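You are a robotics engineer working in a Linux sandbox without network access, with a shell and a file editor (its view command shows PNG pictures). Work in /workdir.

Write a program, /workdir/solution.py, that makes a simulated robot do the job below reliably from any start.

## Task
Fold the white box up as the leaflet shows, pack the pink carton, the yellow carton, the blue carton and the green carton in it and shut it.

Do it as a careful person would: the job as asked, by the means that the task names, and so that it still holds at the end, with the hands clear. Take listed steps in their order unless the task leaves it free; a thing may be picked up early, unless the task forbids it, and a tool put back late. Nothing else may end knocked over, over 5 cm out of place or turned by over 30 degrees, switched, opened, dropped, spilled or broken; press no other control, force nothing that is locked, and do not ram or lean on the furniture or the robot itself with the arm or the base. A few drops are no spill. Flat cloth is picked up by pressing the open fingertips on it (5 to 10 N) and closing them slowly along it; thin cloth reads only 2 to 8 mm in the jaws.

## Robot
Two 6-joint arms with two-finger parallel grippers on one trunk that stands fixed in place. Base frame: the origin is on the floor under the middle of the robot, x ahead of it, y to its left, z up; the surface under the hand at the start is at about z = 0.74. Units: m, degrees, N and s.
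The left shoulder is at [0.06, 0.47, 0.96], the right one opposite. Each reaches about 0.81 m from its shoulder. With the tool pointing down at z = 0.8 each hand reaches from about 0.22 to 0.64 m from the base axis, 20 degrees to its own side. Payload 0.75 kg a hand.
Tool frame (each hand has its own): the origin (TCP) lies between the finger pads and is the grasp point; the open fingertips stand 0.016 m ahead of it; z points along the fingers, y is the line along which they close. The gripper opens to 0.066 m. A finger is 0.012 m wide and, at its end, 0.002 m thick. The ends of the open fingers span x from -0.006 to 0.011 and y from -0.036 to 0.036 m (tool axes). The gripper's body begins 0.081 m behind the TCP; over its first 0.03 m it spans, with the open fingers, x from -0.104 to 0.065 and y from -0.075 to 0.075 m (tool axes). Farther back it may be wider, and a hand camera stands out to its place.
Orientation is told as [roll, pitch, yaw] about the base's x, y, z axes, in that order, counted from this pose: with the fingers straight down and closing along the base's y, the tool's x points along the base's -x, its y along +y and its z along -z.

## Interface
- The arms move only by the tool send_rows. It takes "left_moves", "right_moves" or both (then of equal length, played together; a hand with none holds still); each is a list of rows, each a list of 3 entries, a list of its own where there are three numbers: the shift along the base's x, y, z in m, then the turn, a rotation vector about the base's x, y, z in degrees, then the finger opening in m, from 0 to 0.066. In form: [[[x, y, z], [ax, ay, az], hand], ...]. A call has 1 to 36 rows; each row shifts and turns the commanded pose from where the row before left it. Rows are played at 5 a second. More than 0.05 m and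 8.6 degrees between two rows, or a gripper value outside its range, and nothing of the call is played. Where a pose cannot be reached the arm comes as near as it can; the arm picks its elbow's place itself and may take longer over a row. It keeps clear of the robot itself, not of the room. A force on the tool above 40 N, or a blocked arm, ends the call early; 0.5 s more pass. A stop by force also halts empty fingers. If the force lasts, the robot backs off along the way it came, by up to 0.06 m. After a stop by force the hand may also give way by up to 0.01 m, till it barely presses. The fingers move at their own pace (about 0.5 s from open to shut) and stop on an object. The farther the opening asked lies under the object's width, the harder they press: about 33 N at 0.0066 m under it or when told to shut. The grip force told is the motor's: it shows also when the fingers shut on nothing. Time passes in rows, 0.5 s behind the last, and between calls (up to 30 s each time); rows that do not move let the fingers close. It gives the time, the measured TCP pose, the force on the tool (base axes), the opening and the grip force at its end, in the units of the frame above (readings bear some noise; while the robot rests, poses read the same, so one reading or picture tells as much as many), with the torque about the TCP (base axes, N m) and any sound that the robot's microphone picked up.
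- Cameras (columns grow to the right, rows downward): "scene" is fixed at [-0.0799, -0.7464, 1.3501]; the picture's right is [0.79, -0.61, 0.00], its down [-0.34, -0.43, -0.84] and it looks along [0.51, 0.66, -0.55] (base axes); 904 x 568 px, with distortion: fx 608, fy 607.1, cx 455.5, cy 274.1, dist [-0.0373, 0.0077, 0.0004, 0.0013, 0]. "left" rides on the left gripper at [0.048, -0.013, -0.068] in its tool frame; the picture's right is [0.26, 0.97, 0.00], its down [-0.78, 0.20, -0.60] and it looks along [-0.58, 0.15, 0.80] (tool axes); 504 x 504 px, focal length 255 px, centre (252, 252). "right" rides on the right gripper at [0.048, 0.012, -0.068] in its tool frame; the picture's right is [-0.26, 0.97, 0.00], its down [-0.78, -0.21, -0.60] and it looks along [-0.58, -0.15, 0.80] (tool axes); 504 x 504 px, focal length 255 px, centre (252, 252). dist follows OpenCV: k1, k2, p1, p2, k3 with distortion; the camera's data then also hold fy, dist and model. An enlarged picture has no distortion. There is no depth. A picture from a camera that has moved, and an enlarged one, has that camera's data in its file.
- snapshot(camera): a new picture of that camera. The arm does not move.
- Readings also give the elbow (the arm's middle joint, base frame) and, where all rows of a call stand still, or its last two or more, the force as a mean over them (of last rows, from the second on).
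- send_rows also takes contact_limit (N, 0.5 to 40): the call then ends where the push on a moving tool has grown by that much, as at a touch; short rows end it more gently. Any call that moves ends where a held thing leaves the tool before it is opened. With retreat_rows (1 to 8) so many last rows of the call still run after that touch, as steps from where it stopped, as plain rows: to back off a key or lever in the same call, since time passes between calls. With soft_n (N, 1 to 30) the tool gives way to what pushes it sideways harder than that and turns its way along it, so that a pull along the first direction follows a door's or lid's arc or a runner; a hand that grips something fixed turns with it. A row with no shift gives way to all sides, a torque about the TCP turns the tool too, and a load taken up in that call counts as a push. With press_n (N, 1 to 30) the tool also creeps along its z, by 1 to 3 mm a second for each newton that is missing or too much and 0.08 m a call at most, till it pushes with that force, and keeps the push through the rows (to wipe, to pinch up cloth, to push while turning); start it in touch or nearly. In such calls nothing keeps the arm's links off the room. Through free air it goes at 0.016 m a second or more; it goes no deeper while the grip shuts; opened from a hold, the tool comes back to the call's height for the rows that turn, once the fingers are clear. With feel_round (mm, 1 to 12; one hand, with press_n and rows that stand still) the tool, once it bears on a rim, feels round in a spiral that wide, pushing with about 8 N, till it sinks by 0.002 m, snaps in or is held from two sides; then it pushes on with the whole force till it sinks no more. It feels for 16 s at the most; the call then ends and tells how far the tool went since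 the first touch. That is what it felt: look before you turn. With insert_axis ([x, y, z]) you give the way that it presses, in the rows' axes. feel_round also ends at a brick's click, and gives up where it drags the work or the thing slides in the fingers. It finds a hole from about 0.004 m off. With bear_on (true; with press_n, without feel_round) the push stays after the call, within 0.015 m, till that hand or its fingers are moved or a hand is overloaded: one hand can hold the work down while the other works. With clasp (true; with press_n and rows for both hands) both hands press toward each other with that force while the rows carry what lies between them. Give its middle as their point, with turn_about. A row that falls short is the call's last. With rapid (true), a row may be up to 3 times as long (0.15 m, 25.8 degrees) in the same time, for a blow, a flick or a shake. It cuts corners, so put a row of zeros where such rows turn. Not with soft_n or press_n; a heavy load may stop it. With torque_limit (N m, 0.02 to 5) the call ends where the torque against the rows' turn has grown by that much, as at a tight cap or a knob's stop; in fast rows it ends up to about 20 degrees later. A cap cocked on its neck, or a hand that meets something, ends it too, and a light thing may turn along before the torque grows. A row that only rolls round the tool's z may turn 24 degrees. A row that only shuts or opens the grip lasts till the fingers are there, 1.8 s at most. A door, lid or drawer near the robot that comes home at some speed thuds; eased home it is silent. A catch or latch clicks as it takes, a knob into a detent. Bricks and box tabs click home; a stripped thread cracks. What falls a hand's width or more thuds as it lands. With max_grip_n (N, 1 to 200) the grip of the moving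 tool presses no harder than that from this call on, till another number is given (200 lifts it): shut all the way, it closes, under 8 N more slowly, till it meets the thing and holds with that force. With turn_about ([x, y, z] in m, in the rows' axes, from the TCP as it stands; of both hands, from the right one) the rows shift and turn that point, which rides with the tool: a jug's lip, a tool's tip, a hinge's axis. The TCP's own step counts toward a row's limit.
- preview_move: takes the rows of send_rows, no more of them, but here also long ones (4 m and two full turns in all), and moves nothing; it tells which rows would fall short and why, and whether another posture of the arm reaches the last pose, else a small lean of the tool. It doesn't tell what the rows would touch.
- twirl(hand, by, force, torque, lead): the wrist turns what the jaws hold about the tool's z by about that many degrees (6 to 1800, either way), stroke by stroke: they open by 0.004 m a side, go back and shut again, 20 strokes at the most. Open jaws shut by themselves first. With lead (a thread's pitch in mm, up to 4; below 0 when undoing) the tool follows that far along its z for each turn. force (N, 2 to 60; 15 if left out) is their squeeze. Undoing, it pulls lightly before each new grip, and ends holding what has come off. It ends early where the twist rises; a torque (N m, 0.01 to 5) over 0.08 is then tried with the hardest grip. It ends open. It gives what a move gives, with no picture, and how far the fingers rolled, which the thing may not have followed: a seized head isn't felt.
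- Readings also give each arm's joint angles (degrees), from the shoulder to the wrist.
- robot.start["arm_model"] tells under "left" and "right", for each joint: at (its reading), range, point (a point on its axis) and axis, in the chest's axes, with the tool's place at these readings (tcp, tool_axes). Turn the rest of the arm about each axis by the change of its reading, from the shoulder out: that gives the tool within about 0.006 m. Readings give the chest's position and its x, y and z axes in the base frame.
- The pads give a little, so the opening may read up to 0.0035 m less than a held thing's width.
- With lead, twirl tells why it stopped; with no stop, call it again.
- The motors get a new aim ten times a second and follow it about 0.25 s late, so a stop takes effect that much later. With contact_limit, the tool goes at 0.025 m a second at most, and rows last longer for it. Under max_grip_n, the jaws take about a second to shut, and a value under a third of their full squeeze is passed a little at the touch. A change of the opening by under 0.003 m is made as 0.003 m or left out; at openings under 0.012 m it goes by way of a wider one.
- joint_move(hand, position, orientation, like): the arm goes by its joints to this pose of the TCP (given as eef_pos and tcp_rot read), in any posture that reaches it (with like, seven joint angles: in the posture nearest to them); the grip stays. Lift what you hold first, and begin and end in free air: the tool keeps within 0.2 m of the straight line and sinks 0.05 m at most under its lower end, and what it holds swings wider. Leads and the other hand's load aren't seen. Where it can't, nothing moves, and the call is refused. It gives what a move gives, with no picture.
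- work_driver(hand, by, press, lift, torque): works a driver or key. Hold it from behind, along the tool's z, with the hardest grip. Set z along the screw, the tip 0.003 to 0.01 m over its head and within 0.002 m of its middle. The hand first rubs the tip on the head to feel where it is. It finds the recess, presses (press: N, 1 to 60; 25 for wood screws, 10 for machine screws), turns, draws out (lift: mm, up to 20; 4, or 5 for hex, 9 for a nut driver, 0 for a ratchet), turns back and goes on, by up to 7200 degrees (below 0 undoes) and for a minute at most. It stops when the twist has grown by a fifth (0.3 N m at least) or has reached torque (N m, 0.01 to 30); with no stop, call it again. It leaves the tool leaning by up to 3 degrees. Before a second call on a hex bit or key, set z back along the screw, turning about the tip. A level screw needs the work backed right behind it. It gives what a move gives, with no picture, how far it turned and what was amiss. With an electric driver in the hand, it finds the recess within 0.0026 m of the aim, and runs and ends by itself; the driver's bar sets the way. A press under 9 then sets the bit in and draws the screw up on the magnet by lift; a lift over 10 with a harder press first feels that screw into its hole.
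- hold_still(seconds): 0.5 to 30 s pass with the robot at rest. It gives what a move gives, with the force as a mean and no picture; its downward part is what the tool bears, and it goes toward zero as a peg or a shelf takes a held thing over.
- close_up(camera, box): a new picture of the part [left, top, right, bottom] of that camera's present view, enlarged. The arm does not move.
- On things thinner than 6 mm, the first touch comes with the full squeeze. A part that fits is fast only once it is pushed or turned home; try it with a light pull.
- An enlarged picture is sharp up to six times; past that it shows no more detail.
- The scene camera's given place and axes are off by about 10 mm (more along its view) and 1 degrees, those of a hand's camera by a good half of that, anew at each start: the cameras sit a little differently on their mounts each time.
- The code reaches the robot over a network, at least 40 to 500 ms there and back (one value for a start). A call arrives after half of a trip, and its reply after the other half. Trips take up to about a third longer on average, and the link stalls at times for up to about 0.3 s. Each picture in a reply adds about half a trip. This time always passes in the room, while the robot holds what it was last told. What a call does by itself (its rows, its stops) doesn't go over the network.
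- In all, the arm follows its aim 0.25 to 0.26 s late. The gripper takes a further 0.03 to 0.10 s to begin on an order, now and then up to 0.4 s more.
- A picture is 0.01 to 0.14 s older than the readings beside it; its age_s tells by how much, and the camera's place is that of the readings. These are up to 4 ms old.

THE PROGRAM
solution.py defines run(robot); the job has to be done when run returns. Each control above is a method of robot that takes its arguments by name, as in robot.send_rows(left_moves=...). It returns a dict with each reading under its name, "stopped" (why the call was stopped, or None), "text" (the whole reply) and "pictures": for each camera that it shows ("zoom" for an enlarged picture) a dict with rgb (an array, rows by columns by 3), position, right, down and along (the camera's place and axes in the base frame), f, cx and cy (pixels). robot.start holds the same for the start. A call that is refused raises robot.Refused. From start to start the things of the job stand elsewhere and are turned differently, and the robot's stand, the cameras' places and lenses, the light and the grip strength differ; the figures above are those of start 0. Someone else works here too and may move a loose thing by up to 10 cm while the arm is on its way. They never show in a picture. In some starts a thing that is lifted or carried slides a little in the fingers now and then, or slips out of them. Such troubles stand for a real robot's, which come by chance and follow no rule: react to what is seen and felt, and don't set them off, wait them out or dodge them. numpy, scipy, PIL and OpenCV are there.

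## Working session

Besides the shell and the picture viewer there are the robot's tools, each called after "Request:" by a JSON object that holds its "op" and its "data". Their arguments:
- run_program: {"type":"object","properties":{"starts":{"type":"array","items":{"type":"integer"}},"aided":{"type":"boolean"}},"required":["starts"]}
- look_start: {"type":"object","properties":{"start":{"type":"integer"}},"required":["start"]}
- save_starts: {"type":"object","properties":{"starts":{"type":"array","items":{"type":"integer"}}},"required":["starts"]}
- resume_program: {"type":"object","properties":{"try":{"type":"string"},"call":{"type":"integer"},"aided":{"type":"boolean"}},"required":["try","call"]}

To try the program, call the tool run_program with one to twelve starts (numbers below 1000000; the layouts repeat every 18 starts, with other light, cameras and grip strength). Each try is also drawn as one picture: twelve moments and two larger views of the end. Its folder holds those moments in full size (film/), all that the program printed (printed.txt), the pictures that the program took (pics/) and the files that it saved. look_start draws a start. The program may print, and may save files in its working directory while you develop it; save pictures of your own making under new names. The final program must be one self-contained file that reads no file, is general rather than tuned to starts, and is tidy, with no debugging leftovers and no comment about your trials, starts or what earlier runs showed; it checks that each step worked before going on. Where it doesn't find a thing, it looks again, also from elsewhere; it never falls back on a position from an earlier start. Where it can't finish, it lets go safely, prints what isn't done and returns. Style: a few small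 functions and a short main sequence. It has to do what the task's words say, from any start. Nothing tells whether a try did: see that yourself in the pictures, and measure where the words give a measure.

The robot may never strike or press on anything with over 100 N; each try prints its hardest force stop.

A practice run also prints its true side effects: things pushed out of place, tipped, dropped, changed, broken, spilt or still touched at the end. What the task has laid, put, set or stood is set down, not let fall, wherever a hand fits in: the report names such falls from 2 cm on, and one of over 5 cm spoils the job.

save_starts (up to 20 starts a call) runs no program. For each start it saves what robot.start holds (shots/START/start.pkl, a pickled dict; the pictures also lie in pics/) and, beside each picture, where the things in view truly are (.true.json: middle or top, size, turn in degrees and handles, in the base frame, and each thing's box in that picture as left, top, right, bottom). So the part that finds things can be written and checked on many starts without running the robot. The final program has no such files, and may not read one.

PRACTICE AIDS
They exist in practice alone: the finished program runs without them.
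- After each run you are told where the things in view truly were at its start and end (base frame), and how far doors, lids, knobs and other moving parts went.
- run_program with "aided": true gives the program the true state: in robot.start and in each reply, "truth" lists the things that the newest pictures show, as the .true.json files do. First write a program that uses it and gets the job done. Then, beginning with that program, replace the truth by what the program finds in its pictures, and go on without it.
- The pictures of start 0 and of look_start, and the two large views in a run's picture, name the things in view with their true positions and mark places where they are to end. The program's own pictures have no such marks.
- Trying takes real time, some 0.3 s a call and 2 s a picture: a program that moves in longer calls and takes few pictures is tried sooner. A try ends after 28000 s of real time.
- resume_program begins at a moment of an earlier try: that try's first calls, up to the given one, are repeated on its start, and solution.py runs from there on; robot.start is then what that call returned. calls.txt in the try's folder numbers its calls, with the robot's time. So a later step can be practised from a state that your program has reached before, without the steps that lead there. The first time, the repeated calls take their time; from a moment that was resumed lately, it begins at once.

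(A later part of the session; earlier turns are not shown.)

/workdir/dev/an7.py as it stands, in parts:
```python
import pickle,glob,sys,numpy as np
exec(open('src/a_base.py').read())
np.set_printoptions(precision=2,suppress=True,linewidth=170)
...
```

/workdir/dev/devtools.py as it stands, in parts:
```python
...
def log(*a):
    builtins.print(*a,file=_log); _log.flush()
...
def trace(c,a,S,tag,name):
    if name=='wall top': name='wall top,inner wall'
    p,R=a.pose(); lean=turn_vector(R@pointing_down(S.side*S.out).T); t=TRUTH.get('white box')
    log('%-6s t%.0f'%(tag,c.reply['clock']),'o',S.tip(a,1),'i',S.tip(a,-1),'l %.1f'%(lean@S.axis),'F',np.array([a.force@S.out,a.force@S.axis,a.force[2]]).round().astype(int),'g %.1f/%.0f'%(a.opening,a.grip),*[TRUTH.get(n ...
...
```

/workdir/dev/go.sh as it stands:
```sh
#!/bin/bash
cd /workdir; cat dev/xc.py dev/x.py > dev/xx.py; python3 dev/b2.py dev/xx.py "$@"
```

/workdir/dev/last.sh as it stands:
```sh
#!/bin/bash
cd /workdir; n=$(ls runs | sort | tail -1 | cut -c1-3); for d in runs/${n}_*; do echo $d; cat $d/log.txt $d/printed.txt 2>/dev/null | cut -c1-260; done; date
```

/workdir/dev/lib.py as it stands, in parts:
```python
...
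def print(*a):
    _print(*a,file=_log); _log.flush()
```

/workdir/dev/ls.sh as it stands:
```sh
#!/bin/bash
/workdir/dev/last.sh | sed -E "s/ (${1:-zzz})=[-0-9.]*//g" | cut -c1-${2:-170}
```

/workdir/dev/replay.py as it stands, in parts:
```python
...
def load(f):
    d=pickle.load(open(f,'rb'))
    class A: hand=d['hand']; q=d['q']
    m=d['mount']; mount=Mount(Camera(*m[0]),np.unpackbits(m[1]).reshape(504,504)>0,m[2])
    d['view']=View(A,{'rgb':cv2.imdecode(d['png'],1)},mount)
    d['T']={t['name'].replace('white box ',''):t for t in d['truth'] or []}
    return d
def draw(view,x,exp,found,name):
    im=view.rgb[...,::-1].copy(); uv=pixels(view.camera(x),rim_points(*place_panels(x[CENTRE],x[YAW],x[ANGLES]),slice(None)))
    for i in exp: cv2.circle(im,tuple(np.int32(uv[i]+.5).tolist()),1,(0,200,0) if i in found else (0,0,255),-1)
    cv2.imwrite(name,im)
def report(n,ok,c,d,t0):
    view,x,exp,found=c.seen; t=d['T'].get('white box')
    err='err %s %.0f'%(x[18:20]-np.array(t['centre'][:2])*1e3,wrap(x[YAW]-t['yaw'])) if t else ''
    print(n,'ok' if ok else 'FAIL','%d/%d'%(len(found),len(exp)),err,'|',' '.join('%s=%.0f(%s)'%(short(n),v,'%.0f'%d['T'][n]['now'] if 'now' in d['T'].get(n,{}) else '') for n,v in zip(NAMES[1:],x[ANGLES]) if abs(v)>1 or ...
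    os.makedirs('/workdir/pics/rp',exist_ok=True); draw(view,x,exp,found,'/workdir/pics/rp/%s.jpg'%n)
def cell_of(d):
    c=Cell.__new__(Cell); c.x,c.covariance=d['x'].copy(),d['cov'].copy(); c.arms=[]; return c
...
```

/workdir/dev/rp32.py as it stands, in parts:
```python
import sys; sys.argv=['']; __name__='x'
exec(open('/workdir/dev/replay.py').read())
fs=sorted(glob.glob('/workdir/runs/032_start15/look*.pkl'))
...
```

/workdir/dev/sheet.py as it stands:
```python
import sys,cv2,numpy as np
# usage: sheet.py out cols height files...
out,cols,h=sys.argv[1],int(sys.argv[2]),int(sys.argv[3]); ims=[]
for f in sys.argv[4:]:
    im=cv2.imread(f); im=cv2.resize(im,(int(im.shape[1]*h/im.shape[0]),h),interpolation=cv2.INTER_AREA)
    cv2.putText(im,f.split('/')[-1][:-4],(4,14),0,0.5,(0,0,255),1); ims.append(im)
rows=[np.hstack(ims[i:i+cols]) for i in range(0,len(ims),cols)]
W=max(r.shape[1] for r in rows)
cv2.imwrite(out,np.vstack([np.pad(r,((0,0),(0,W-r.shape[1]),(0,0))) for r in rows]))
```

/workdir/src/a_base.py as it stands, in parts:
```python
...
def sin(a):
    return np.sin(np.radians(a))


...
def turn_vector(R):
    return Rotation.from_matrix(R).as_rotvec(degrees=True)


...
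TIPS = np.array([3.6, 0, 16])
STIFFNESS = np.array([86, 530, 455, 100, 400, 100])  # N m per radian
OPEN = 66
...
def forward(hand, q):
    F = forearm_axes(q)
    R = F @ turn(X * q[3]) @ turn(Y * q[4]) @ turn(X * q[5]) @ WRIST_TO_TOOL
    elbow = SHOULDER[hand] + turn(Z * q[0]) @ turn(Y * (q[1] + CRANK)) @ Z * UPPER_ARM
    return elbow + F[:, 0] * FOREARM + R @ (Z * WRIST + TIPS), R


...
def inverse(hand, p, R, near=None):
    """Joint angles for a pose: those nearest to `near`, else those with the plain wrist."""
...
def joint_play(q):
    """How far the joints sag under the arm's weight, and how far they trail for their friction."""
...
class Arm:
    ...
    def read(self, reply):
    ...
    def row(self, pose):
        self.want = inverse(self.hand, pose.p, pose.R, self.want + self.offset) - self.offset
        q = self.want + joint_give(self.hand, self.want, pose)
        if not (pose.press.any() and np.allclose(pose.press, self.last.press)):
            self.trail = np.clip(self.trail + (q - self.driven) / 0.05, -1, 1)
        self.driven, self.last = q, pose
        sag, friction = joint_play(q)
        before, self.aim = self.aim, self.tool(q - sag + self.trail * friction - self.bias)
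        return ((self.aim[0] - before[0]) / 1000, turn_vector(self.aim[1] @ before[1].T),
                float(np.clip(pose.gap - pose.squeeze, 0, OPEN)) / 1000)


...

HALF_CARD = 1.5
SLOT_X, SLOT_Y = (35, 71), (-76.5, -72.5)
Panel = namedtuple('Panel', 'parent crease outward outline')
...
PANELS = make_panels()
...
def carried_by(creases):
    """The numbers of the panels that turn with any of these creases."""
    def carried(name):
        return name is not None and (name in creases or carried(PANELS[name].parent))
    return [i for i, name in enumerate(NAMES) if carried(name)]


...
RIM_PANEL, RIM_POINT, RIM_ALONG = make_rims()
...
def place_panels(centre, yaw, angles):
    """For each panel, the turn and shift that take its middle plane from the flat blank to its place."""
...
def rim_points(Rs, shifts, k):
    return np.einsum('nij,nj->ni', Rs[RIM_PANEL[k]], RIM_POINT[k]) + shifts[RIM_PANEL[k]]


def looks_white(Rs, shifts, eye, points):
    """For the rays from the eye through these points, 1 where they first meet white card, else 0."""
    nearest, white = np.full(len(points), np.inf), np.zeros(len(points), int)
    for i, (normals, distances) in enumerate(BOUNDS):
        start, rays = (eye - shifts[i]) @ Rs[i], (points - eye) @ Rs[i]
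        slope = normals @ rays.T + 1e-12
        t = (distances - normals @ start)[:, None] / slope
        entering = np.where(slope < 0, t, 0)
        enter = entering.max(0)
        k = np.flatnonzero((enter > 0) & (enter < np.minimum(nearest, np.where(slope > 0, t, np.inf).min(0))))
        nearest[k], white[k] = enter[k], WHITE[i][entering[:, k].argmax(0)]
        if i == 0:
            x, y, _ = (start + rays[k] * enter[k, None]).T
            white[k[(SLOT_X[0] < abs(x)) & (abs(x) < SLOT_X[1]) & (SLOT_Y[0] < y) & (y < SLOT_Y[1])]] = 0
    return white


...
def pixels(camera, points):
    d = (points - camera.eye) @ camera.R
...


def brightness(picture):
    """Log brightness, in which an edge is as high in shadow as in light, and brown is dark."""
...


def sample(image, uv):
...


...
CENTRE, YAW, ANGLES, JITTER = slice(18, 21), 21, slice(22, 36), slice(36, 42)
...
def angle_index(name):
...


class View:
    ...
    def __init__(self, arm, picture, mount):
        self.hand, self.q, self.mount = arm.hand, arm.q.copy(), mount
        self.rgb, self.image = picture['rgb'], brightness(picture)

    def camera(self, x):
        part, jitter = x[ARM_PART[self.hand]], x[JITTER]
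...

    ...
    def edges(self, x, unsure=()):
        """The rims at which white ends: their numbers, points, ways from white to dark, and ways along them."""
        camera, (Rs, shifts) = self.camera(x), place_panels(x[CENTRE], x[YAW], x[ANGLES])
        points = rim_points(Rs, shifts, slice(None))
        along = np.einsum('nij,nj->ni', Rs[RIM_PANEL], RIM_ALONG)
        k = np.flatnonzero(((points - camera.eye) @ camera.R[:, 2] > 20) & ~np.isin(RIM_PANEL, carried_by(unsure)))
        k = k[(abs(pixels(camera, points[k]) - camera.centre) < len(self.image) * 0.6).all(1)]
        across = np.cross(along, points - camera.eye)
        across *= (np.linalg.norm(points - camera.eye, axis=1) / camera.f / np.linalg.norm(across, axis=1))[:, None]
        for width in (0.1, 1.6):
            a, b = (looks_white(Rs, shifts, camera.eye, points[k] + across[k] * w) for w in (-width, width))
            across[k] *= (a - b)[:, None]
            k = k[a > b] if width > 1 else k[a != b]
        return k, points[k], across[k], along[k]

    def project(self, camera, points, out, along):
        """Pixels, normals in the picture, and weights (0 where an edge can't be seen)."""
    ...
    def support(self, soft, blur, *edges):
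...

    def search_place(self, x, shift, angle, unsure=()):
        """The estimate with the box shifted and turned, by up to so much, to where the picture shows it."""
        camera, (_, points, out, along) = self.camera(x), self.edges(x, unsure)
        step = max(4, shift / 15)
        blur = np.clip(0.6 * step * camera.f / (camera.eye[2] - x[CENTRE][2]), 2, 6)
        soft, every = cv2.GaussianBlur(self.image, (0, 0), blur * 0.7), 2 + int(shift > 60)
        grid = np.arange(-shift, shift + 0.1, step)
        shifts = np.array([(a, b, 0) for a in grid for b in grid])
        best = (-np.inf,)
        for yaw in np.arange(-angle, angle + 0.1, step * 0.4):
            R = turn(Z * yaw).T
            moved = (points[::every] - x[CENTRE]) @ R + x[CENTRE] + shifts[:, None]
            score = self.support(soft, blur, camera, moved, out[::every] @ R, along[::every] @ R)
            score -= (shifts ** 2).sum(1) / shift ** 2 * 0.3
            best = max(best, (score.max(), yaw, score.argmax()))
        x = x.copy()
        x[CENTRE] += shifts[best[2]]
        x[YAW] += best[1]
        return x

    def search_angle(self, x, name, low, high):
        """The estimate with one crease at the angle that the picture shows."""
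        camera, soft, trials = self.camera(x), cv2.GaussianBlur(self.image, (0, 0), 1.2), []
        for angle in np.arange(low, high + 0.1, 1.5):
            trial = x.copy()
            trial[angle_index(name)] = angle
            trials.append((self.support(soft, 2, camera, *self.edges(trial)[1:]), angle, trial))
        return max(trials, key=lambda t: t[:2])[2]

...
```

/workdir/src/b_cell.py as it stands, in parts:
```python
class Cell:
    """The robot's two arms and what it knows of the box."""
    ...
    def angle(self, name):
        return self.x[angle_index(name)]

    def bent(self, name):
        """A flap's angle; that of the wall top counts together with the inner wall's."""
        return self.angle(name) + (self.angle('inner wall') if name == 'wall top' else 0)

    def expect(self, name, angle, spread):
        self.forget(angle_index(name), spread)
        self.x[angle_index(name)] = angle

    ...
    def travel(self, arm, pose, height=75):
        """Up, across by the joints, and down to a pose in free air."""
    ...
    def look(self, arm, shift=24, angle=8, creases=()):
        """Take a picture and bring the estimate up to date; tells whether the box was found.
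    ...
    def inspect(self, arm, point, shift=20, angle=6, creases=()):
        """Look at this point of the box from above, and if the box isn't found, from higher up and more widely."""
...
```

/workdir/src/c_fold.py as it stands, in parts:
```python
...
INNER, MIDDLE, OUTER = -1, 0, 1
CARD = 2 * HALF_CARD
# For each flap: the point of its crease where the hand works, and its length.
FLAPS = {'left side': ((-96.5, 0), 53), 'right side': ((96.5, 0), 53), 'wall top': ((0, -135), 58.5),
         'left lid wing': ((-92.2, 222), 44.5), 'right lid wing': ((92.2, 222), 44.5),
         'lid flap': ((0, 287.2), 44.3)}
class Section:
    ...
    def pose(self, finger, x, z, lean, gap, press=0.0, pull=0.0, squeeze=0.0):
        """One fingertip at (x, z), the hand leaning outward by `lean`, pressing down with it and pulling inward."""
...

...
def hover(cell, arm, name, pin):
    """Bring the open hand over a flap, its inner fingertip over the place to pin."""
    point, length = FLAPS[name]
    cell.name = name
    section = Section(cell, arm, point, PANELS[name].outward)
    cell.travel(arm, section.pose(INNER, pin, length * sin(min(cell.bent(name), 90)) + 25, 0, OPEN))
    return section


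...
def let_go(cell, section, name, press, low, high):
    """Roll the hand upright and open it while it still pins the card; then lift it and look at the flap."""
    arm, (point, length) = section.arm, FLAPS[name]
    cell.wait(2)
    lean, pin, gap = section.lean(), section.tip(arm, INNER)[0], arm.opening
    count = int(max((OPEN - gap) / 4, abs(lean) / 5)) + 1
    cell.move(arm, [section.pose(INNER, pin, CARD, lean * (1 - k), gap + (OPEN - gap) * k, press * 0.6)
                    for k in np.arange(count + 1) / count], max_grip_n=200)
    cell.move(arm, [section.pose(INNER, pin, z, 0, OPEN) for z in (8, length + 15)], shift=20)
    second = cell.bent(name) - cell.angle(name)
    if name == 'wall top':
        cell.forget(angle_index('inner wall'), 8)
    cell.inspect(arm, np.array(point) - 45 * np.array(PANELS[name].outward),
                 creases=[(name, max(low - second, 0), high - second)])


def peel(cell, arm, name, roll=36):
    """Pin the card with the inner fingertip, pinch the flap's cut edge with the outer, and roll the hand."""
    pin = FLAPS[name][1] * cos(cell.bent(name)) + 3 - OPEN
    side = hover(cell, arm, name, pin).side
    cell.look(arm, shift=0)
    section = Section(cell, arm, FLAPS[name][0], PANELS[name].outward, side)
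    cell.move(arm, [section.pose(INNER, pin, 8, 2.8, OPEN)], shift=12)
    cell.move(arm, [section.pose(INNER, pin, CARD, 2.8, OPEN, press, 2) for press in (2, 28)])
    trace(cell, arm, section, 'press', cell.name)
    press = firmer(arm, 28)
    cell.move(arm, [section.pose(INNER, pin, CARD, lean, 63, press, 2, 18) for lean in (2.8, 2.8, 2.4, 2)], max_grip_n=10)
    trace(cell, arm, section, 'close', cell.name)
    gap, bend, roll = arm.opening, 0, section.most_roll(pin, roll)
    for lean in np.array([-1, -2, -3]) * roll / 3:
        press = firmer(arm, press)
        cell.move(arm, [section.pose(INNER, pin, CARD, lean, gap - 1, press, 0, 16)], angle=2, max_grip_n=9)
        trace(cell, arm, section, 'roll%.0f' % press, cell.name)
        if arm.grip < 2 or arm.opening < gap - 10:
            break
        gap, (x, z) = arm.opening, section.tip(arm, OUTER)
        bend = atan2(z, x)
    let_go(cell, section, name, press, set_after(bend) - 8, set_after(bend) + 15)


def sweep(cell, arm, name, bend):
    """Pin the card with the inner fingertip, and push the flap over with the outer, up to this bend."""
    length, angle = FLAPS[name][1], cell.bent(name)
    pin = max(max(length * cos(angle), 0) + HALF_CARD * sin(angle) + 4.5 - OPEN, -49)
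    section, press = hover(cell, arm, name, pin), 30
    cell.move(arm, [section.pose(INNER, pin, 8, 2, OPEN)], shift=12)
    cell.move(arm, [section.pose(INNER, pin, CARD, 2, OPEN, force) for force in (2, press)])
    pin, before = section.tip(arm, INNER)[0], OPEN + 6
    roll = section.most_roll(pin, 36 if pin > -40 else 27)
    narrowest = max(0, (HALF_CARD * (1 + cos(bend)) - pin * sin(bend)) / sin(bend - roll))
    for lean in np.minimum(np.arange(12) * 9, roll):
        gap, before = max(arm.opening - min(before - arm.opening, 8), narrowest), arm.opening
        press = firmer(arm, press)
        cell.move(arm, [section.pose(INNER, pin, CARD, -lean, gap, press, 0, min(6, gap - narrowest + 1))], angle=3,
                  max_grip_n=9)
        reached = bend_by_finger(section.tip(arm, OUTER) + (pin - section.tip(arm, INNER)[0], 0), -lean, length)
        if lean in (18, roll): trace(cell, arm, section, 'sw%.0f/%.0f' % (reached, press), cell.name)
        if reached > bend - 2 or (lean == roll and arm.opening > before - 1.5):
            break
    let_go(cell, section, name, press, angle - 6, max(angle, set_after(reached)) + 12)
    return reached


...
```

```bash
cd /workdir && dev/ls.sh 'lbe|rbe' 200
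```

```text
runs/039_start15
look1 r t620 ok 156/201 [ 310.3 -143.   739.3  181.7] err [ 0.3 -0. ] -0 | wt=86 iw=11 ls=78 lfe=79 rs=76 rfe=73 | true iw=1.4 lfe=77.6 ls=78.5 rfe=70.8 rs=75.5
look2 l t633 FAIL 45/76 [ 308.5 -143.2  739.3  181.3] err [-2.5 -1.2] -1 | wt=86 iw=11 ls=78 lfe=79 rs=76 rfe=73 | true iw=1.4 lfe=77.6 ls=78.5 rfe=70.8 rs=75.5 wt=87.3
f40 r100 t638 o [67.  36.9] i [ 8.3 66.8] l 27 F [2 2 1] g 66/0 fw=0.9 iw=1.4 lfe=77.6 ls=78.5 rfe=70.8 rs=75.5 wt=87.7 [ 311 -142  741] -178.0
f70 r97 t640 o [38.  36.8] i [-22.1  63.7] l 24 F [5 2 1] g 66/0 fw=3.4 iw=2.3 lfe=77.6 ls=78.5 rfe=70.8 rs=75.5 wt=114.2 [ 311 -142  741] -178.0
look3 l t640 FAIL 41/73 [ 310.8 -139.8  739.3  180.9] err [-0.2  2.2] -1 | fw=69 wt=118 iw=11 ls=78 lfe=79 rs=76 rfe=73 | true fw=3.4 iw=2.3 lfe=77.6 ls=78.5 rfe=70.8 rs=75.5 wt=114.6
f83 r95 t642 o [24.4 35.1] i [-37.5  57.8] l 20 F [5 2 1] g 66/0 fw=3.7 iw=3.9 lfe=81.3 ls=78.5 rfe=81.3 rs=75.5 wt=130.2 [ 311 -142  741] -178.0
f86 r112 t643 o [21.1 31.3] i [-38.6  47.9] l 16 F [4 1 1] g 62/0 fw=0.6 iw=4.2 lfe=83.4 ls=78.5 rfe=83.4 rs=75.5 wt=136.5 [ 311 -142  741] -178.0
look4 l t643 FAIL 24/79 [ 312.5 -140.8  739.3  181.5] err [1.5 1.2] -1 | fw=93 wt=119 iw=11 ls=78 lfe=79 rs=76 rfe=73 | true fw=0.6 iw=4.2 lfe=83.4 ls=78.5 rfe=83.4 rs=75.5 wt=136.5
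f87 r135 t645 o [ 5.3 28.7] i [-30.   35.3] l 10 F [6 2 1] g 36/1 fw=3.8 iw=5.7 lfe=92.3 ls=78.5 rfe=92.3 rs=75.5 wt=147.3 [ 311 -142  741] -178.0
f88 r160 t646 o [ 1.5 29.9] i [-21.5  31.6] l 4 F [3 1 2] g 23/0 iw=6.1 lfe=90.0 ls=78.5 rfe=90.0 rs=75.5 wt=147.9 [ 311 -142  741] -178.0
sq     t647 o [-7.  21.8] i [-7.  21.8] l 1 F [5 3 0] g 0/22 iw=0.7 lfe=77.9 ls=78.5 rfe=71.1 rs=75.5 wt=87.7 [ 311 -142  741] -178.0
open   t651 o [ 6.4 24.7] i [-23.6  25.1] l 1 F [-2  0  1] g 30/0 iw=0.7 lfe=77.9 ls=78.5 rfe=71.1 rs=75.5 wt=87.7 [ 311 -142  741] -178.0
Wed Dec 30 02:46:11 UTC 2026
```

```bash
cd /workdir
python3 - <<'EOF'
s=open('src/c_fold.py').read()
s=s.replace("'wall top': ((0, -135), 58.5),","'wall top': ((0, -135), 58.5),\n         'front wall': ((0, -81.5), 56),")
s=s.replace("cell.travel(arm, section.pose(INNER, pin, length * sin(min(cell.bent(name), 90)) + 25, 0, OPEN))","cell.travel(arm, section.pose(INNER, pin, length * sin(min(cell.bent(name), 90)) + 25 + 50 * (name == 'front wall'), 0, OPEN))")
s=s.replace("for z in (8, length + 15)]","for z in (8, length + 35)]")
s=s.replace("def peel(cell, arm, name, roll=36)","def peel(cell, arm, name, roll=45)")
s=s.replace("36 if pin > -40 else 27","45 if pin > -40 else 27")
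open('src/c_fold.py','w').write(s)
s=open('src/a_base.py').read()
s=s.replace('''        if not (pose.press.any() and np.allclose(pose.press, self.last.press)):
            self.trail = np.clip(self.trail + (q - self.driven) / 0.05, -1, 1)
''','''        self.trail = np.clip(self.trail + (q - self.driven) / 0.05, -1, 1)
''')
open('src/a_base.py','w').write(s)
EOF
cat > dev/x.py <<'EOF'
def run(robot):
    c=Cell(robot); a=c.right; l=c.left; B=[250,150,700,430]
    c.expect('inner wall',1.5,1); c.expect('wall top',87,4)
    peel(c,a,'front wall')
EOF
dev/go.sh 39 620; d=runs/039_start15; python3 dev/sheet.py pics/s.png 3 504 $d/look01.jpg $d/look02.jpg runs/038_start15/look05.jpg
```

```text
039_start15 clock 619.7 call ['334', '619.7', 's', 'send_rows']
```

View /workdir/pics/s.png

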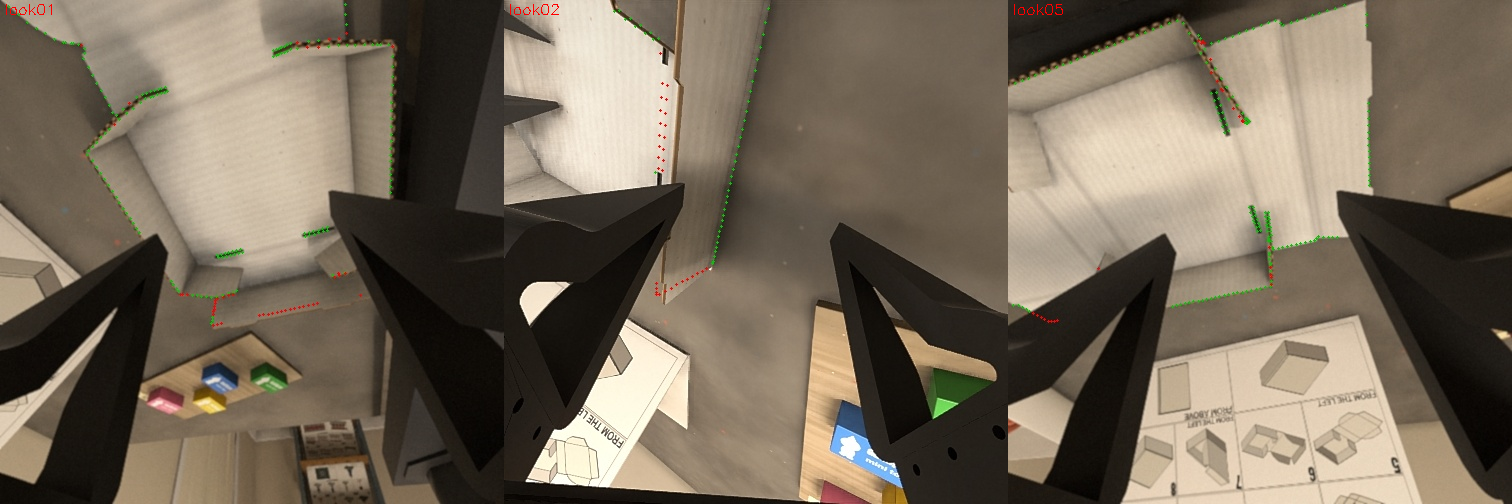

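```bash
cd /workdir && python3 - <<'EOF'
s=open('src/c_fold.py').read()
s=s.replace("cell.bent(name)","cell.angle(name)")
a=s.index("    second = cell.angle(name) - cell.angle(name)"); b=s.index("def peel")
s=s[:a]+"    cell.inspect(arm, np.array(point) - 45 * np.array(PANELS[name].outward), creases=[(name, max(low, 0), high)])\n\n\n"+s[b:]
open('src/c_fold.py','w').write(s)
s=open('src/b_cell.py').read()
a=s.index("    def bent("); b=s.index("    def expect(")
open('src/b_cell.py','w').write(s[:a]+s[b:])
s=open('src/c_fold.py').read()
s=s.replace("for k in np.arange(count + 1) / count], max_grip_n=200)\n","for k in np.arange(count + 1) / count], max_grip_n=200)\n    trace(cell, arm, section, 'back', cell.name)\n")
open('src/c_fold.py','w').write(s)
EOF
dev/go.sh 39 620; python3 - <<'EOF'
import sys; sys.argv=['']; __name__='x'
exec(open('/workdir/dev/replay.py').read())
for f in sorted(glob.glob('/workdir/runs/038_start15/look*.pkl'))[1:]:
    d=load(f); c=cell_of(d); c.view=lambda arm:d['view']; t0=time.time(); c.expect('inner wall',0.5,0.7)
    ok=c.look(None,20,6,[('wall top',5,110)]); report(os.path.basename(f)[4:-4],ok,c,d,t0)
EOF
```

```text
039_start15 clock 619.7 call ['334', '619.7', 's', 'send_rows']
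02 ok 160/229 err [-0.5  0.9] 0 | wt=14(11) ls=78(78) lfe=79(78) lbe=73(73) rs=76(76) rfe=73(71) rbe=76(75) 0.6s
03 ok 172/225 err [-0.6  1. ] 0 | wt=15(16) ls=78(78) lfe=79(78) lbe=73(73) rs=76(76) rfe=73(71) rbe=76(75) 0.6s
04 ok 169/229 err [-0.9  0.5] -0 | wt=16(20) ls=78(78) lfe=79(78) lbe=73(73) rs=76(76) rfe=73(71) rbe=76(75) 0.6s
05 ok 161/227 err [-0.6  0.8] 0 | wt=19(21) ls=78(78) lfe=79(78) lbe=73(73) rs=76(76) rfe=73(71) rbe=76(75) 0.6s
06 ok 184/220 err [0.2 1.3] 0 | wt=34(28) ls=78(78) lfe=79(78) lbe=73(73) rs=76(76) rfe=73(71) rbe=76(75) 0.6s
07 ok 160/206 err [-0.2  0.8] 0 | wt=92(65) ls=78(78) lfe=79(78) lbe=73(72) rs=76(76) rfe=73(71) rbe=76(75) 0.6s
08 ok 202/267 err [-0.3  1. ] 0 | wt=95(88) ls=78(78) lfe=79(78) lbe=73(72) rs=76(76) rfe=73(71) rbe=76(75) 0.6s
```

Request:
{"op": "resume_program", "data": {"try": "039_start15", "call": 334, "aided": true}}

```text
start 15: the program ran to its end; ended at 644 s after 13 calls; force stops 0; side effects: none; picture: runs/040_start15/film.png
truly, at the start (base frame, m): white box middle [0.394, -0.181, 0.741], turned -177.0 degrees; pink carton middle [0.581, 0.222, 0.76], turned 115.0 degrees; white box inside top [0.394, -0.183, 0.743], turned -177.0 degrees; yellow carton middle [0.499, 0.244, 0.76], turned 105.0 degrees; blue carton middle [0.454, 0.173, 0.76], turned 108.0 degrees; green carton middle [0.372, 0.195, 0.76], turned 118.0 degrees; order board middle [0.486, 0.212, 0.744], turned 111.0 degrees; white box inner wall middle [0.385, -0.014, 0.741], turned to -0.0 degrees (shut 90.0, open 0.0); white box right front ear middle [0.266, -0.08, 0.741], turned to -0.0 degrees (shut 90.0, open 0.0); white box wall top middle [0.387, -0.043, 0.741], turned to -0.0 degrees (shut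 90.0, open 0.0); white box front wall middle [0.388, -0.073, 0.741], turned to -0.0 degrees (shut 90.0, open 0.0); white box right side middle [0.271, -0.187, 0.741], turned to 0.0 degrees (shut 90.0, open 0.0); white box right back ear middle [0.277, -0.294, 0.741], turned to 0.0 degrees (shut 90.0, open 0.0); white box left front ear middle [0.511, -0.067, 0.741], turned to -0.0 degrees (shut 90.0, open 0.0); white box back wall middle [0.399, -0.289, 0.741], turned to -0.0 degrees (shut 90.0, open 0.0); white box left side middle [0.517, -0.175, 0.741], turned to 0.0 degrees (shut 90.0, open 0.0)
truly, at the end (base frame, m): white box middle [0.308, -0.157, 0.742], turned -177.0 degrees; pink carton middle [0.581, 0.222, 0.76], turned 115.0 degrees; white box inside top [0.308, -0.158, 0.743], turned -177.0 degrees; yellow carton middle [0.499, 0.244, 0.76], turned 105.0 degrees; blue carton middle [0.454, 0.173, 0.76], turned 108.0 degrees; green carton middle [0.372, 0.195, 0.76], turned 118.0 degrees; white box right front ear middle [0.228, -0.073, 0.774], turned to 71.1 degrees (shut 90.0, open 0.0); white box inner wall middle [0.302, -0.024, 0.778], turned to 1.5 degrees (shut 90.0, open 0.0); white box right side middle [0.205, -0.161, 0.767], turned to 75.7 degrees (shut 90.0, open 0.0); white box left front ear middle [0.378, -0.069, 0.773], turned to 77.9 degrees (shut 90.0, open 0.0); white box front wall middle [0.303, -0.049, 0.743], turned to 3.8 degrees (shut 90.0, open 0.0); white box wall top middle [0.302, -0.022, 0.749], turned to 87.7 degrees (shut 90.0, open 0.0); white box right back ear middle [0.236, -0.246, 0.774], turned to 74.8 degrees (shut 90.0, open 0.0); white box left side middle [0.41, -0.152, 0.768], turned to 78.5 degrees (shut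 90.0, open 0.0); white box left back ear middle [0.386, -0.24, 0.773], turned to 72.3 degrees (shut 90.0, open 0.0); white box back wall middle [0.313, -0.265, 0.742], turned to -0.1 degrees (shut 90.0, open 0.0)
truly, parts that move: white box inner wall turns from 90 (shut) to 0 (open) degrees: -0 at the start, -0 to 3.6 on the way, 1.5 at the end; white box right front ear turns from 90 (shut) to 0 (open) degrees: -0 at the start, -0 to 85.3 on the way, 71.1 at the end; white box wall top turns from 90 (shut) to 0 (open) degrees: -0 at the start, -0 to 134.1 on the way, 87.7 at the end; white box front wall turns from 90 (shut) to 0 (open) degrees: -0 at the start, -0 to 17 on the way, 3.8 at the end; white box right side turns from 90 (shut) to 0 (open) degrees: 0 at the start, 0 to 75.7 on the way, 75.7 at the end; white box right back ear turns from 90 (shut) to 0 (open) degrees: 0 at the start, 0 to 75 on the way, 74.8 at the end; white box left front ear turns from 90 (shut) to 0 (open) degrees: -0 at the start, -0 to 85.3 on the way, 77.9 at the end; white box back wall turns from 90 (shut) to 0 (open) degrees: -0 at the start, -0.1 to -0 on the way, -0.1 at the end
```

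```bash
cd /workdir && dev/ls.sh 'lbe|rbe' 200
```

```text
runs/040_start15
look1 r t626 ok 99/133 [ 310.  -142.5  739.1  181.7] err [0.  0.5] -0 | wt=88 iw=2 ls=78 lfe=79 rs=76 rfe=72 | true iw=1.4 lfe=77.6 ls=78.5 rfe=70.8 rs=75.5 wt=87.3
press  t629 o [59.8  1.1] i [-6.   3.7] l 2.2 F [ 4 -2 20] g 65.9/0 0.0
close  t630 o [53.5  2.3] i [-5.8  3.7] l 1.3 F [ 5 -3 12] g 59.3/8 1.2
roll40 t632 o [45.6 18.4] i [-8.3  4. ] l -15.0 F [ 6 -4 14] g 55.8/8 17.0
roll47 t635 o [28.9 25.8] i [-10.1   4.4] l -28.8 F [ 5 -1 11] g 44.5/0 13.2
back   t640 o [53.8  3.9] i [-12.1   3.6] l -0.3 F [-3  1 18] g 65.9/0 1.3
look2 r t644 ok 184/199 [ 308.  -155.8  739.1  182.5] err [0.  1.2] -0 | fw=4 wt=88 iw=2 ls=78 lfe=79 rs=76 rfe=72 | true fw=3.8 iw=1.5 lfe=77.9 ls=78.5 rfe=71.1 rs=75.7 wt=87.7
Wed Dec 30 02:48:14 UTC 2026
```

```bash
cd /workdir && python3 - <<'EOF'
import sys; sys.argv=['']; __name__='x'
exec(open('/workdir/dev/replay.py').read())
for n,tr in (('07',65),('08',87.6),('06',28.3)):
    d=load('/workdir/runs/038_start15/look%s.pkl'%n); v=d['view']; x=d['after'].copy(); x[angle_index('inner wall')]=1.4
    cam=v.camera(x); soft=cv2.GaussianBlur(v.image,(0,0),1.2); out=[]
    for a in np.arange(tr-12,tr+33,3):
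        x[angle_index('wall top')]=a; k,*e=v.edges(x); m=np.isin(RIM_PANEL[k],carried_by(['wall top']))
        out.append('%.0f:%.1f(%d)'%(a,v.support(soft,2,cam,*e),m.sum()))
    print(*out)
    x[angle_index('wall top')]=tr; k,*e=v.edges(x); draw(v,x,k,k,'pics/t%s.png'%n)
    im=cv2.imread('pics/t%s.png'%n); cv2.imwrite('pics/t%s.png'%n,cv2.resize(np.hstack([im[0:300,170:400],v.rgb[0:300,170:400,::-1]]),None,fx=1.7,fy=1.7,interpolation=cv2.INTER_CUBIC))
EOF
python3 dev/sheet.py pics/s.png 2 510 pics/t07.png pics/t08.png
```

```text
53:21.0(51) 56:21.1(50) 59:21.3(49) 62:21.4(49) 65:26.1(49) 68:25.6(49) 71:22.6(47) 74:21.9(47) 77:21.3(46) 80:21.0(45) 83:20.6(43) 86:20.0(33) 89:16.4(60) 92:25.0(27) 95:16.1(90)
76:18.8(46) 79:18.7(46) 82:18.8(44) 85:18.7(37) 88:22.9(29) 91:19.6(18) 94:28.2(158) 97:22.5(86) 100:21.4(86) 103:20.9(86) 106:20.9(86) 109:20.3(85) 112:20.5(83) 115:19.6(85) 118:20.0(85)
16:26.9(62) 19:27.3(42) 22:28.2(42) 25:29.6(42) 28:31.3(42) 31:31.7(42) 34:31.5(42) 37:31.1(42) 40:27.8(42) 43:26.6(42) 46:26.4(41) 49:26.7(43) 52:26.9(46) 55:27.1(48) 58:27.6(49)
```

View /workdir/pics/s.png

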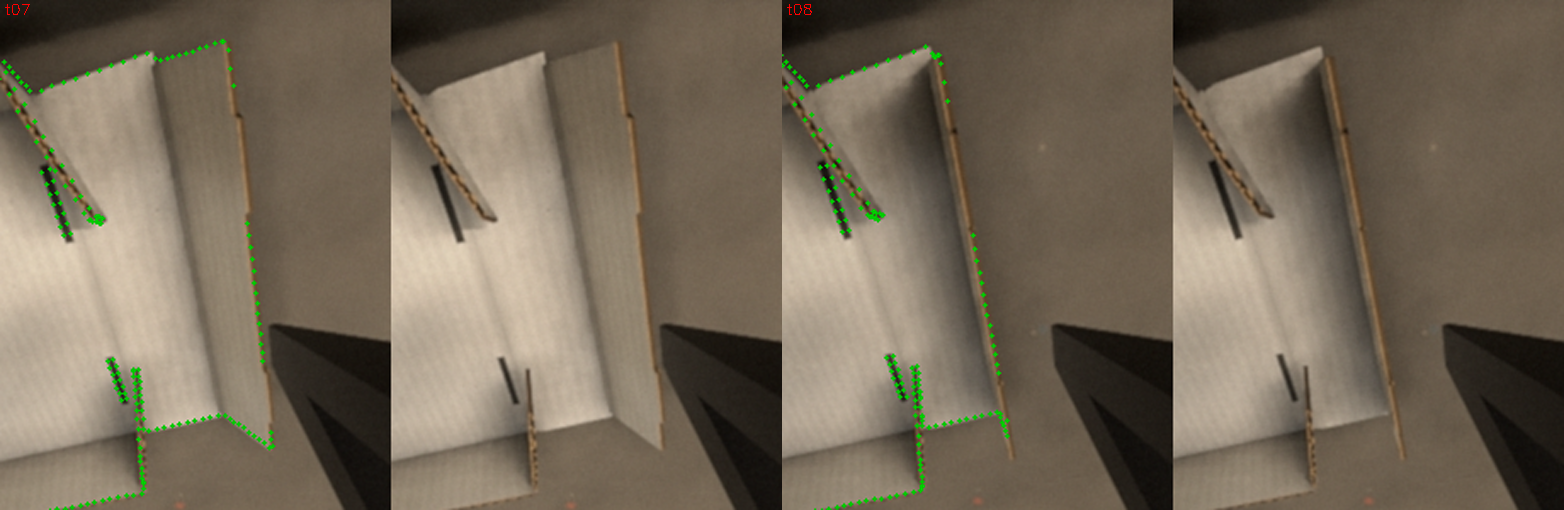

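```bash
cd /workdir && python3 - <<'EOF'
s=open('src/a_base.py').read()
s=s.replace('''def looks_white(Rs, shifts, eye, points):
    """For the rays from the eye through these points, 1 where they first meet white card, else 0."""''','''def cast_rays(Rs, shifts, eye, points):
    """For the rays from the eye through these points: 1 where they meet white card, and how far before the point."""''')
s=s.replace('''(y < SLOT_Y[1])]] = 0
    return white''','''(y < SLOT_Y[1])]] = 0
    return white, (1 - nearest) * np.linalg.norm(points - eye, axis=1)''')
s=s.replace('''            a, b = (looks_white(Rs, shifts, camera.eye, points[k] + across[k] * w) for w in (-width, width))
            across[k] *= (a - b)[:, None]
            k = k[a > b] if width > 1 else k[a != b]
''','''            (a, hidden), (b, covered) = (cast_rays(Rs, shifts, camera.eye, points[k] + across[k] * w)
                                         for w in (-width, width))
            across[k] *= (a - b)[:, None]
            k = k[a > b] if width > 1 else k[(a != b) & (np.maximum(hidden, covered) < 3)]
''')
s=s.replace('''        self.rgb, self.image = picture['rgb'], brightness(picture)
''','''        self.rgb, self.image = picture['rgb'], brightness(picture)
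        self.brown = cv2.GaussianBlur(np.log(self.rgb + np.float32(20)) @ np.float32([1, 0, -1]), (0, 0), 1)
''')
s=s.replace('''    def search_place(''','''    def strip_support(self, x):
        """How much browner than their surroundings the cut edges are that face the camera."""
        camera, (Rs, shifts) = self.camera(x), place_panels(x[CENTRE], x[YAW], x[ANGLES])
        k = np.flatnonzero(RIM_POINT[:, 2] < 0)
        normals = Rs[RIM_PANEL[k]][:, :, 2]
        points = rim_points(Rs, shifts, k) + normals * HALF_CARD
        white, before = cast_rays(Rs, shifts, camera.eye, points)
        uv, across, weight = self.project(camera, points, normals, np.einsum('nij,nj->ni', Rs[RIM_PANEL[k]], RIM_ALONG[k]))
        width = abs(((pixels(camera, points + normals * CARD) - uv) * across).sum(1))
        beside = np.maximum(*(sample(self.brown, uv + across * (width[:, None] / 2 + 3) * side) for side in (1, -1)))
        return (weight * (np.clip(sample(self.brown, uv) - beside, 0, 0.15) - 0.02))[
            (white == 0) & (abs(before) < 1) & (width > 1.2)].sum()

    def search_place(''')
s=s.replace("trials.append((self.support(soft, 2, camera, *self.edges(trial)[1:]), angle, trial))","score = self.support(soft, 2, camera, *self.edges(trial)[1:]) + 3 * self.strip_support(trial)\n            trials.append((score, angle, trial))")
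s=s.replace("HALF_CARD = 1.5\n","CARD, HALF_CARD = 3, 1.5\n")
open('src/a_base.py','w').write(s)
s=open('src/c_fold.py').read()
s=s.replace("CARD = 2 * HALF_CARD\n","")
open('src/c_fold.py','w').write(s)
EOF
python3 - <<'EOF'
import sys; sys.argv=['']; __name__='x'
exec(open('/workdir/dev/replay.py').read())
def one(f,name,lo,hi):
    d=load(f); c=cell_of(d); c.view=lambda arm:d['view']; t0=time.time(); c.expect('inner wall',0.5,0.7)
    ok=c.look(None,20,6,[(name,lo,hi)]); x=c.seen[1]
    return '%.0f(%.0f)%s'%(x[angle_index(name)],d['T'].get(name,{}).get('now',-99),'' if ok else 'F')+' %d/%d'%(len(c.seen[3]),len(c.seen[2]))
print([one(f,'wall top',5,110) for f in sorted(glob.glob('/workdir/runs/038_start15/look*.pkl'))[1:]])
print([one('/workdir/runs/033_start15/look%02d.pkl'%i,'right side',5,110) for i in (6,7,8,9)])
print([one('/workdir/runs/033_start15/look%02d.pkl'%i,'left side',5,110) for i in range(12,18)])
EOF
```

```text
['3(11) 166/205', '19(16) 167/208', '28(20) 181/209', '19(21) 157/204', '34(28) 176/207', '67(65) 176/211', '89(88) 157/199']
['9(17) 188/197', '30(31) 170/173', '68(68) 173/173', '78(77) 176/177']
['16(17) 143/145', '25(27) 147/148', '31(38) 99/125', '65(66) 113/124', '77(78) 112/121', '78(80) 94/118']
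```

```bash
cd /workdir && cat > dev/an8.py <<'EOF'
import sys; args=sys.argv[1:]; sys.argv=['']; __name__='x'
exec(open('/workdir/dev/replay.py').read())
def states(d):
    f=open(d+'/states.pkl','rb'); S=[]
    try:
        while True: S.append(pickle.load(f))
    except EOFError: return S
def jac(h,q):
    p,R=forward(h,q); J=[]
    for e in np.eye(6):
        p2,R2=forward(h,q+e*.01); J.append(np.r_[(p2-p)/1000,np.radians(turn_vector(R2@R.T))]/np.radians(.01))
    return np.array(J).T
for t,_,_,arms in states(args[0]):
    a=arms[1]
    if float(args[1])<t<float(args[2]):
        p,R=a['aim']; qa=inverse('right',p+R@TIPS,R,a['q']); sag,fr=joint_play(a['q']); e=qa+sag+a['bias']-a['q']
        W=np.linalg.solve(jac('right',a['q']).T,-np.radians(e)*STIFFNESS)
        print('%.1f'%t,'P%.0f'%-a['last'][3][2],'pred',W[:3],'read',a['force'],'e',np.round(e,2),'trail',a['trail'],'bias',a['bias'][:3].round(2),'dz %.1f'%(forward('right',qa+sag)[0]-forward('right',a['q'])[0])[2])
EOF
python3 dev/an8.py runs/040_start15 0 1000; python3 dev/an8.py runs/033_start15 165 200
```

```text
625.5 P-0 pred [ -57.3 -104.9  -19. ] read [-1.6 -2.3  0.6] e [ 0.4  1.2 -1.1 -1.3  1.7  0.8] trail [ 1.   1.  -1.  -0.8 -1.   1. ] bias [ 0.1  0.1 -2.5] dz -15.2
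625.5 P-0 pred [-30.5 -56.    1.6] read [-1.6 -2.3  0.6] e [ 0.2  0.9 -0.7 -0.5  0.4  0.4] trail [ 1.   1.  -1.  -0.8 -1.   1. ] bias [-0.  -0.2 -2. ] dz -15.2
627.6 P-0 pred [-3.2 -6.6 15.8] read [-1.6 -3.4  1.6] e [ 0.1  0.6  0.1 -0.4 -0.3  0.1] trail [ 1.  1. -1. -1. -1.  1.] bias [-0.  -0.2 -2. ] dz -15.6
628.6 P28 pred [-11.5 -19.6  41.8] read [ 1.9  4.1 20.2] e [-0.4  2.5  1.1  0.1  0.2  0.3] trail [-1.  1.  1.  1. -1.  1.] bias [-0.  -0.2 -2. ] dz -34.9
630.1 P31 pred [-3.1 -5.9 19.3] read [ 2.8  4.8 12.1] e [-0.2  1.3  0.8 -0.2  0.4  0.2] trail [-1. -1.  1.  1. -1. -1.] bias [-0.  -0.2 -2. ] dz -24.1
632.5 P40 pred [-10.3 -14.2  32.8] read [ 3.8  6.1 13.5] e [-0.2  1.8  0.8 -0.3  0.3  0.2] trail [-1. -1.  1.  1. -1. -1.] bias [-0.  -0.2 -2. ] dz -28.2
635.1 P47 pred [-14.1  -4.2  71.9] read [ 1.1  4.7 11.1] e [-0.4  2.4  0.6  0.9  0.1 -1.3] trail [-1. -1.  1.  1. -1. -1.] bias [-0.  -0.2 -2. ] dz -32.0
640.1 P28 pred [-41.3 -77.6  41.1] read [-0.9 -3.1 18.3] e [ 0.6  2.5 -0.2 -0.2  0.4  0.7] trail [ 1.  1. -1. -1.  1.  1.] bias [-0.  -0.2 -2. ] dz -30.2
641.9 P-0 pred [-12.3 -24.4 -28.5] read [ 0.   0.5 -2.2] e [ 0.2 -0.7 -0.8 -0.3  0.7  0.3] trail [ 1. -1. -1. -1.  1.  1.] bias [-0.  -0.2 -2. ] dz -0.8
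644.0 P-0 pred [  1.3   1.8 -18. ] read [ 1.8  1.7 -1.6] e [-0.  -0.5 -0.1 -0.3  0.5  0.1] trail [-1. -1.  1. -1.  1. -1.] bias [-0.  -0.2 -2. ] dz -6.7
644.0 P-0 pred [12.  21.7 -8.8] read [ 1.8  1.7 -1.6] e [-0.1 -0.6  0.3 -0.2  0.3 -0.1] trail [-1. -1.  1. -1.  1. -1.] bias [-0.2 -0.3 -1.6] dz -6.7
167.5 P-0 pred [14.5  9.3 21.9] read [0.6 0.7 1.4] e [ 0.1  0.9  0.7 -0.4 -0.4  0.4] trail [-1.  1.  1. -1. -1. -1.] bias [0.2 0.  0.3] dz -9.0
167.5 P-0 pred [ 6.6  5.6 18. ] read [0.6 0.7 1.4] e [-0.1  0.8  0.5 -0.2 -0.2 -0. ] trail [-1.  1.  1. -1. -1. -1.] bias [ 0.1 -0.1  0.2] dz -9.0
168.8 P-0 pred [-33.5 -22.8   9.1] read [-3.5 -3.   0.1] e [-0.4  0.7 -0.2  0.1  0.2 -0.3] trail [-1.  1. -1.  1.  1. -1.] bias [ 0.1 -0.1  0.2] dz -4.8
169.8 P28 pred [22.  18.  44.7] read [-2.8 -2.3 20.6] e [ 0.2  2.2  1.6 -0.1 -0.5 -0.5] trail [ 1.  1.  1. -1. -1. -1.] bias [ 0.1 -0.1  0.2] dz -25.5
171.3 P31 pred [23.7 16.6 24.7] read [ 6.2  4.5 11.4] e [ 0.4  1.4  1.4 -0.3  0.   0.1] trail [ 1.  -0.5  1.  -1.  -1.   0.5] bias [ 0.1 -0.1  0.2] dz -17.5
173.8 P40 pred [21.8 18.1 29.3] read [ 6.   4.7 14.5] e [0.1 1.5 1.6 0.  0.  0.1] trail [ 1. -1.  1. -1. -1.  1.] bias [ 0.1 -0.1  0.2] dz -20.6
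175.7 P47 pred [18.7 21.9 35.7] read [ 5.2  3.2 19.3] e [-0.   1.9  1.9  0.9 -0.  -0.2] trail [ 1. -1.  1. -1. -1.  1.] bias [ 0.1 -0.1  0.2] dz -26.3
177.5 P48 pred [14.  26.2 20.8] read [ 6.7  4.9 15.9] e [-0.2  1.7  2.2  1.8 -0.7 -0.8] trail [ 1.  -1.   1.  -1.   0.6  1. ] bias [ 0.1 -0.1  0.2] dz -26.5
182.6 P29 pred [-51.5 -39.4  25.4] read [ 0.  -0.5  4.9] e [-0.1  1.6 -0.3 -0.1  0.2 -0.1] trail [ 1. -1.  1. -1. -1.  1.] bias [ 0.1 -0.1  0.2] dz -12.3
184.1 P-0 pred [-33.2 -25.9 -23.7] read [-0.6 -0.2 -1.6] e [-0.1 -0.6 -0.9 -0.2  0.6  0.1] trail [ 1. -1. -1.  1.  1.  1.] bias [ 0.1 -0.1  0.2] dz 10.6
185.9 P-0 pred [ 15.3   9.3 -10.5] read [ 2.9  0.7 -0.8] e [ 0.2 -0.6  0.1 -0.3  0.2  0.4] trail [ 1. -1.  1.  1.  1.  1.] bias [ 0.1 -0.1  0.2] dz 5.3
185.9 P-0 pred [24.9 17.9 -6.1] read [ 2.9  0.7 -0.8] e [ 0.2 -0.7  0.3  0.1  0.2  0.3] trail [ 1. -1.  1.  1.  1.  1.] bias [ 0.  -0.1  0.5] dz 5.3
188.2 P-0 pred [-7.2 -3.7 18.7] read [0.7 0.1 0.3] e [-0.3  1.1  0.5  0.1 -0.  -0.2] trail [-1.  1.  1.  1. -1. -1.] bias [ 0.  -0.1  0.5] dz -9.7
189.6 P-0 pred [-14.7 -10.3  10.7] read [-2.6 -2.7  1.3] e [-0.1  0.5 -0.1  0.4 -0.1 -0.2] trail [-1.  1. -1.  1. -1. -1.] bias [ 0.1 -0.3  0.5] dz -4.2
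190.7 P30 pred [-7.9 -4.2 41.8] read [ 4.1  3.6 21.1] e [-0.1  2.4  1.2 -0.2  0.1 -0.3] trail [-1.  1.  1. -1. -1. -1.] bias [ 0.1 -0.3  0.5] dz -26.0
192.0 P33 pred [ 5.8  6.1 21.5] read [ 0.3  0.6 14.4] e [ 0.1  1.2  0.9  0.1  0.1 -0.4] trail [ 1. -1.  1. -1. -1.  1.] bias [ 0.1 -0.3  0.5] dz -14.9
193.7 P40 pred [11.  11.8 23.4] read [ 5.2  3.  17.2] e [ 0.2  1.6  1.5  0.8  0.4 -0.6] trail [ 1. -1.  1. -1. -1.  1.] bias [ 0.1 -0.3  0.5] dz -20.8
195.5 P45 pred [ 8.4 13.8 32.7] read [ 2.7  1.8 21.1] e [ 0.   1.8  1.6  1.2  0.1 -0.7] trail [ 1. -1.  1. -1. -1.  1.] bias [ 0.1 -0.3  0.5] dz -24.3
197.2 P48 pred [14.  36.2 33.8] read [ 1.5  0.5 24.3] e [-0.3  1.8  2.1  1.8 -1.  -1.3] trail [ 1. -1.  1. -1. -1.  1.] bias [ 0.1 -0.3  0.5] dz -26.3
199.0 P48 pred [ 8.2 27.8 18.3] read [ 4.5  3.2 13.8] e [-0.   1.6  2.1  2.1 -1.4 -1. ] trail [ 1. -1.  1. -1. -1.  1.] bias [ 0.1 -0.3  0.5] dz -25.5
199.8 P48 pred [11.6 27.8 12.1] read [ 7.2  4.5 18.3] e [ 0.4  1.7  2.4  2.7 -1.4 -1.2] trail [ 1. -1.  1. -1. -1.  1.] bias [ 0.1 -0.3  0.5] dz -28.2
```

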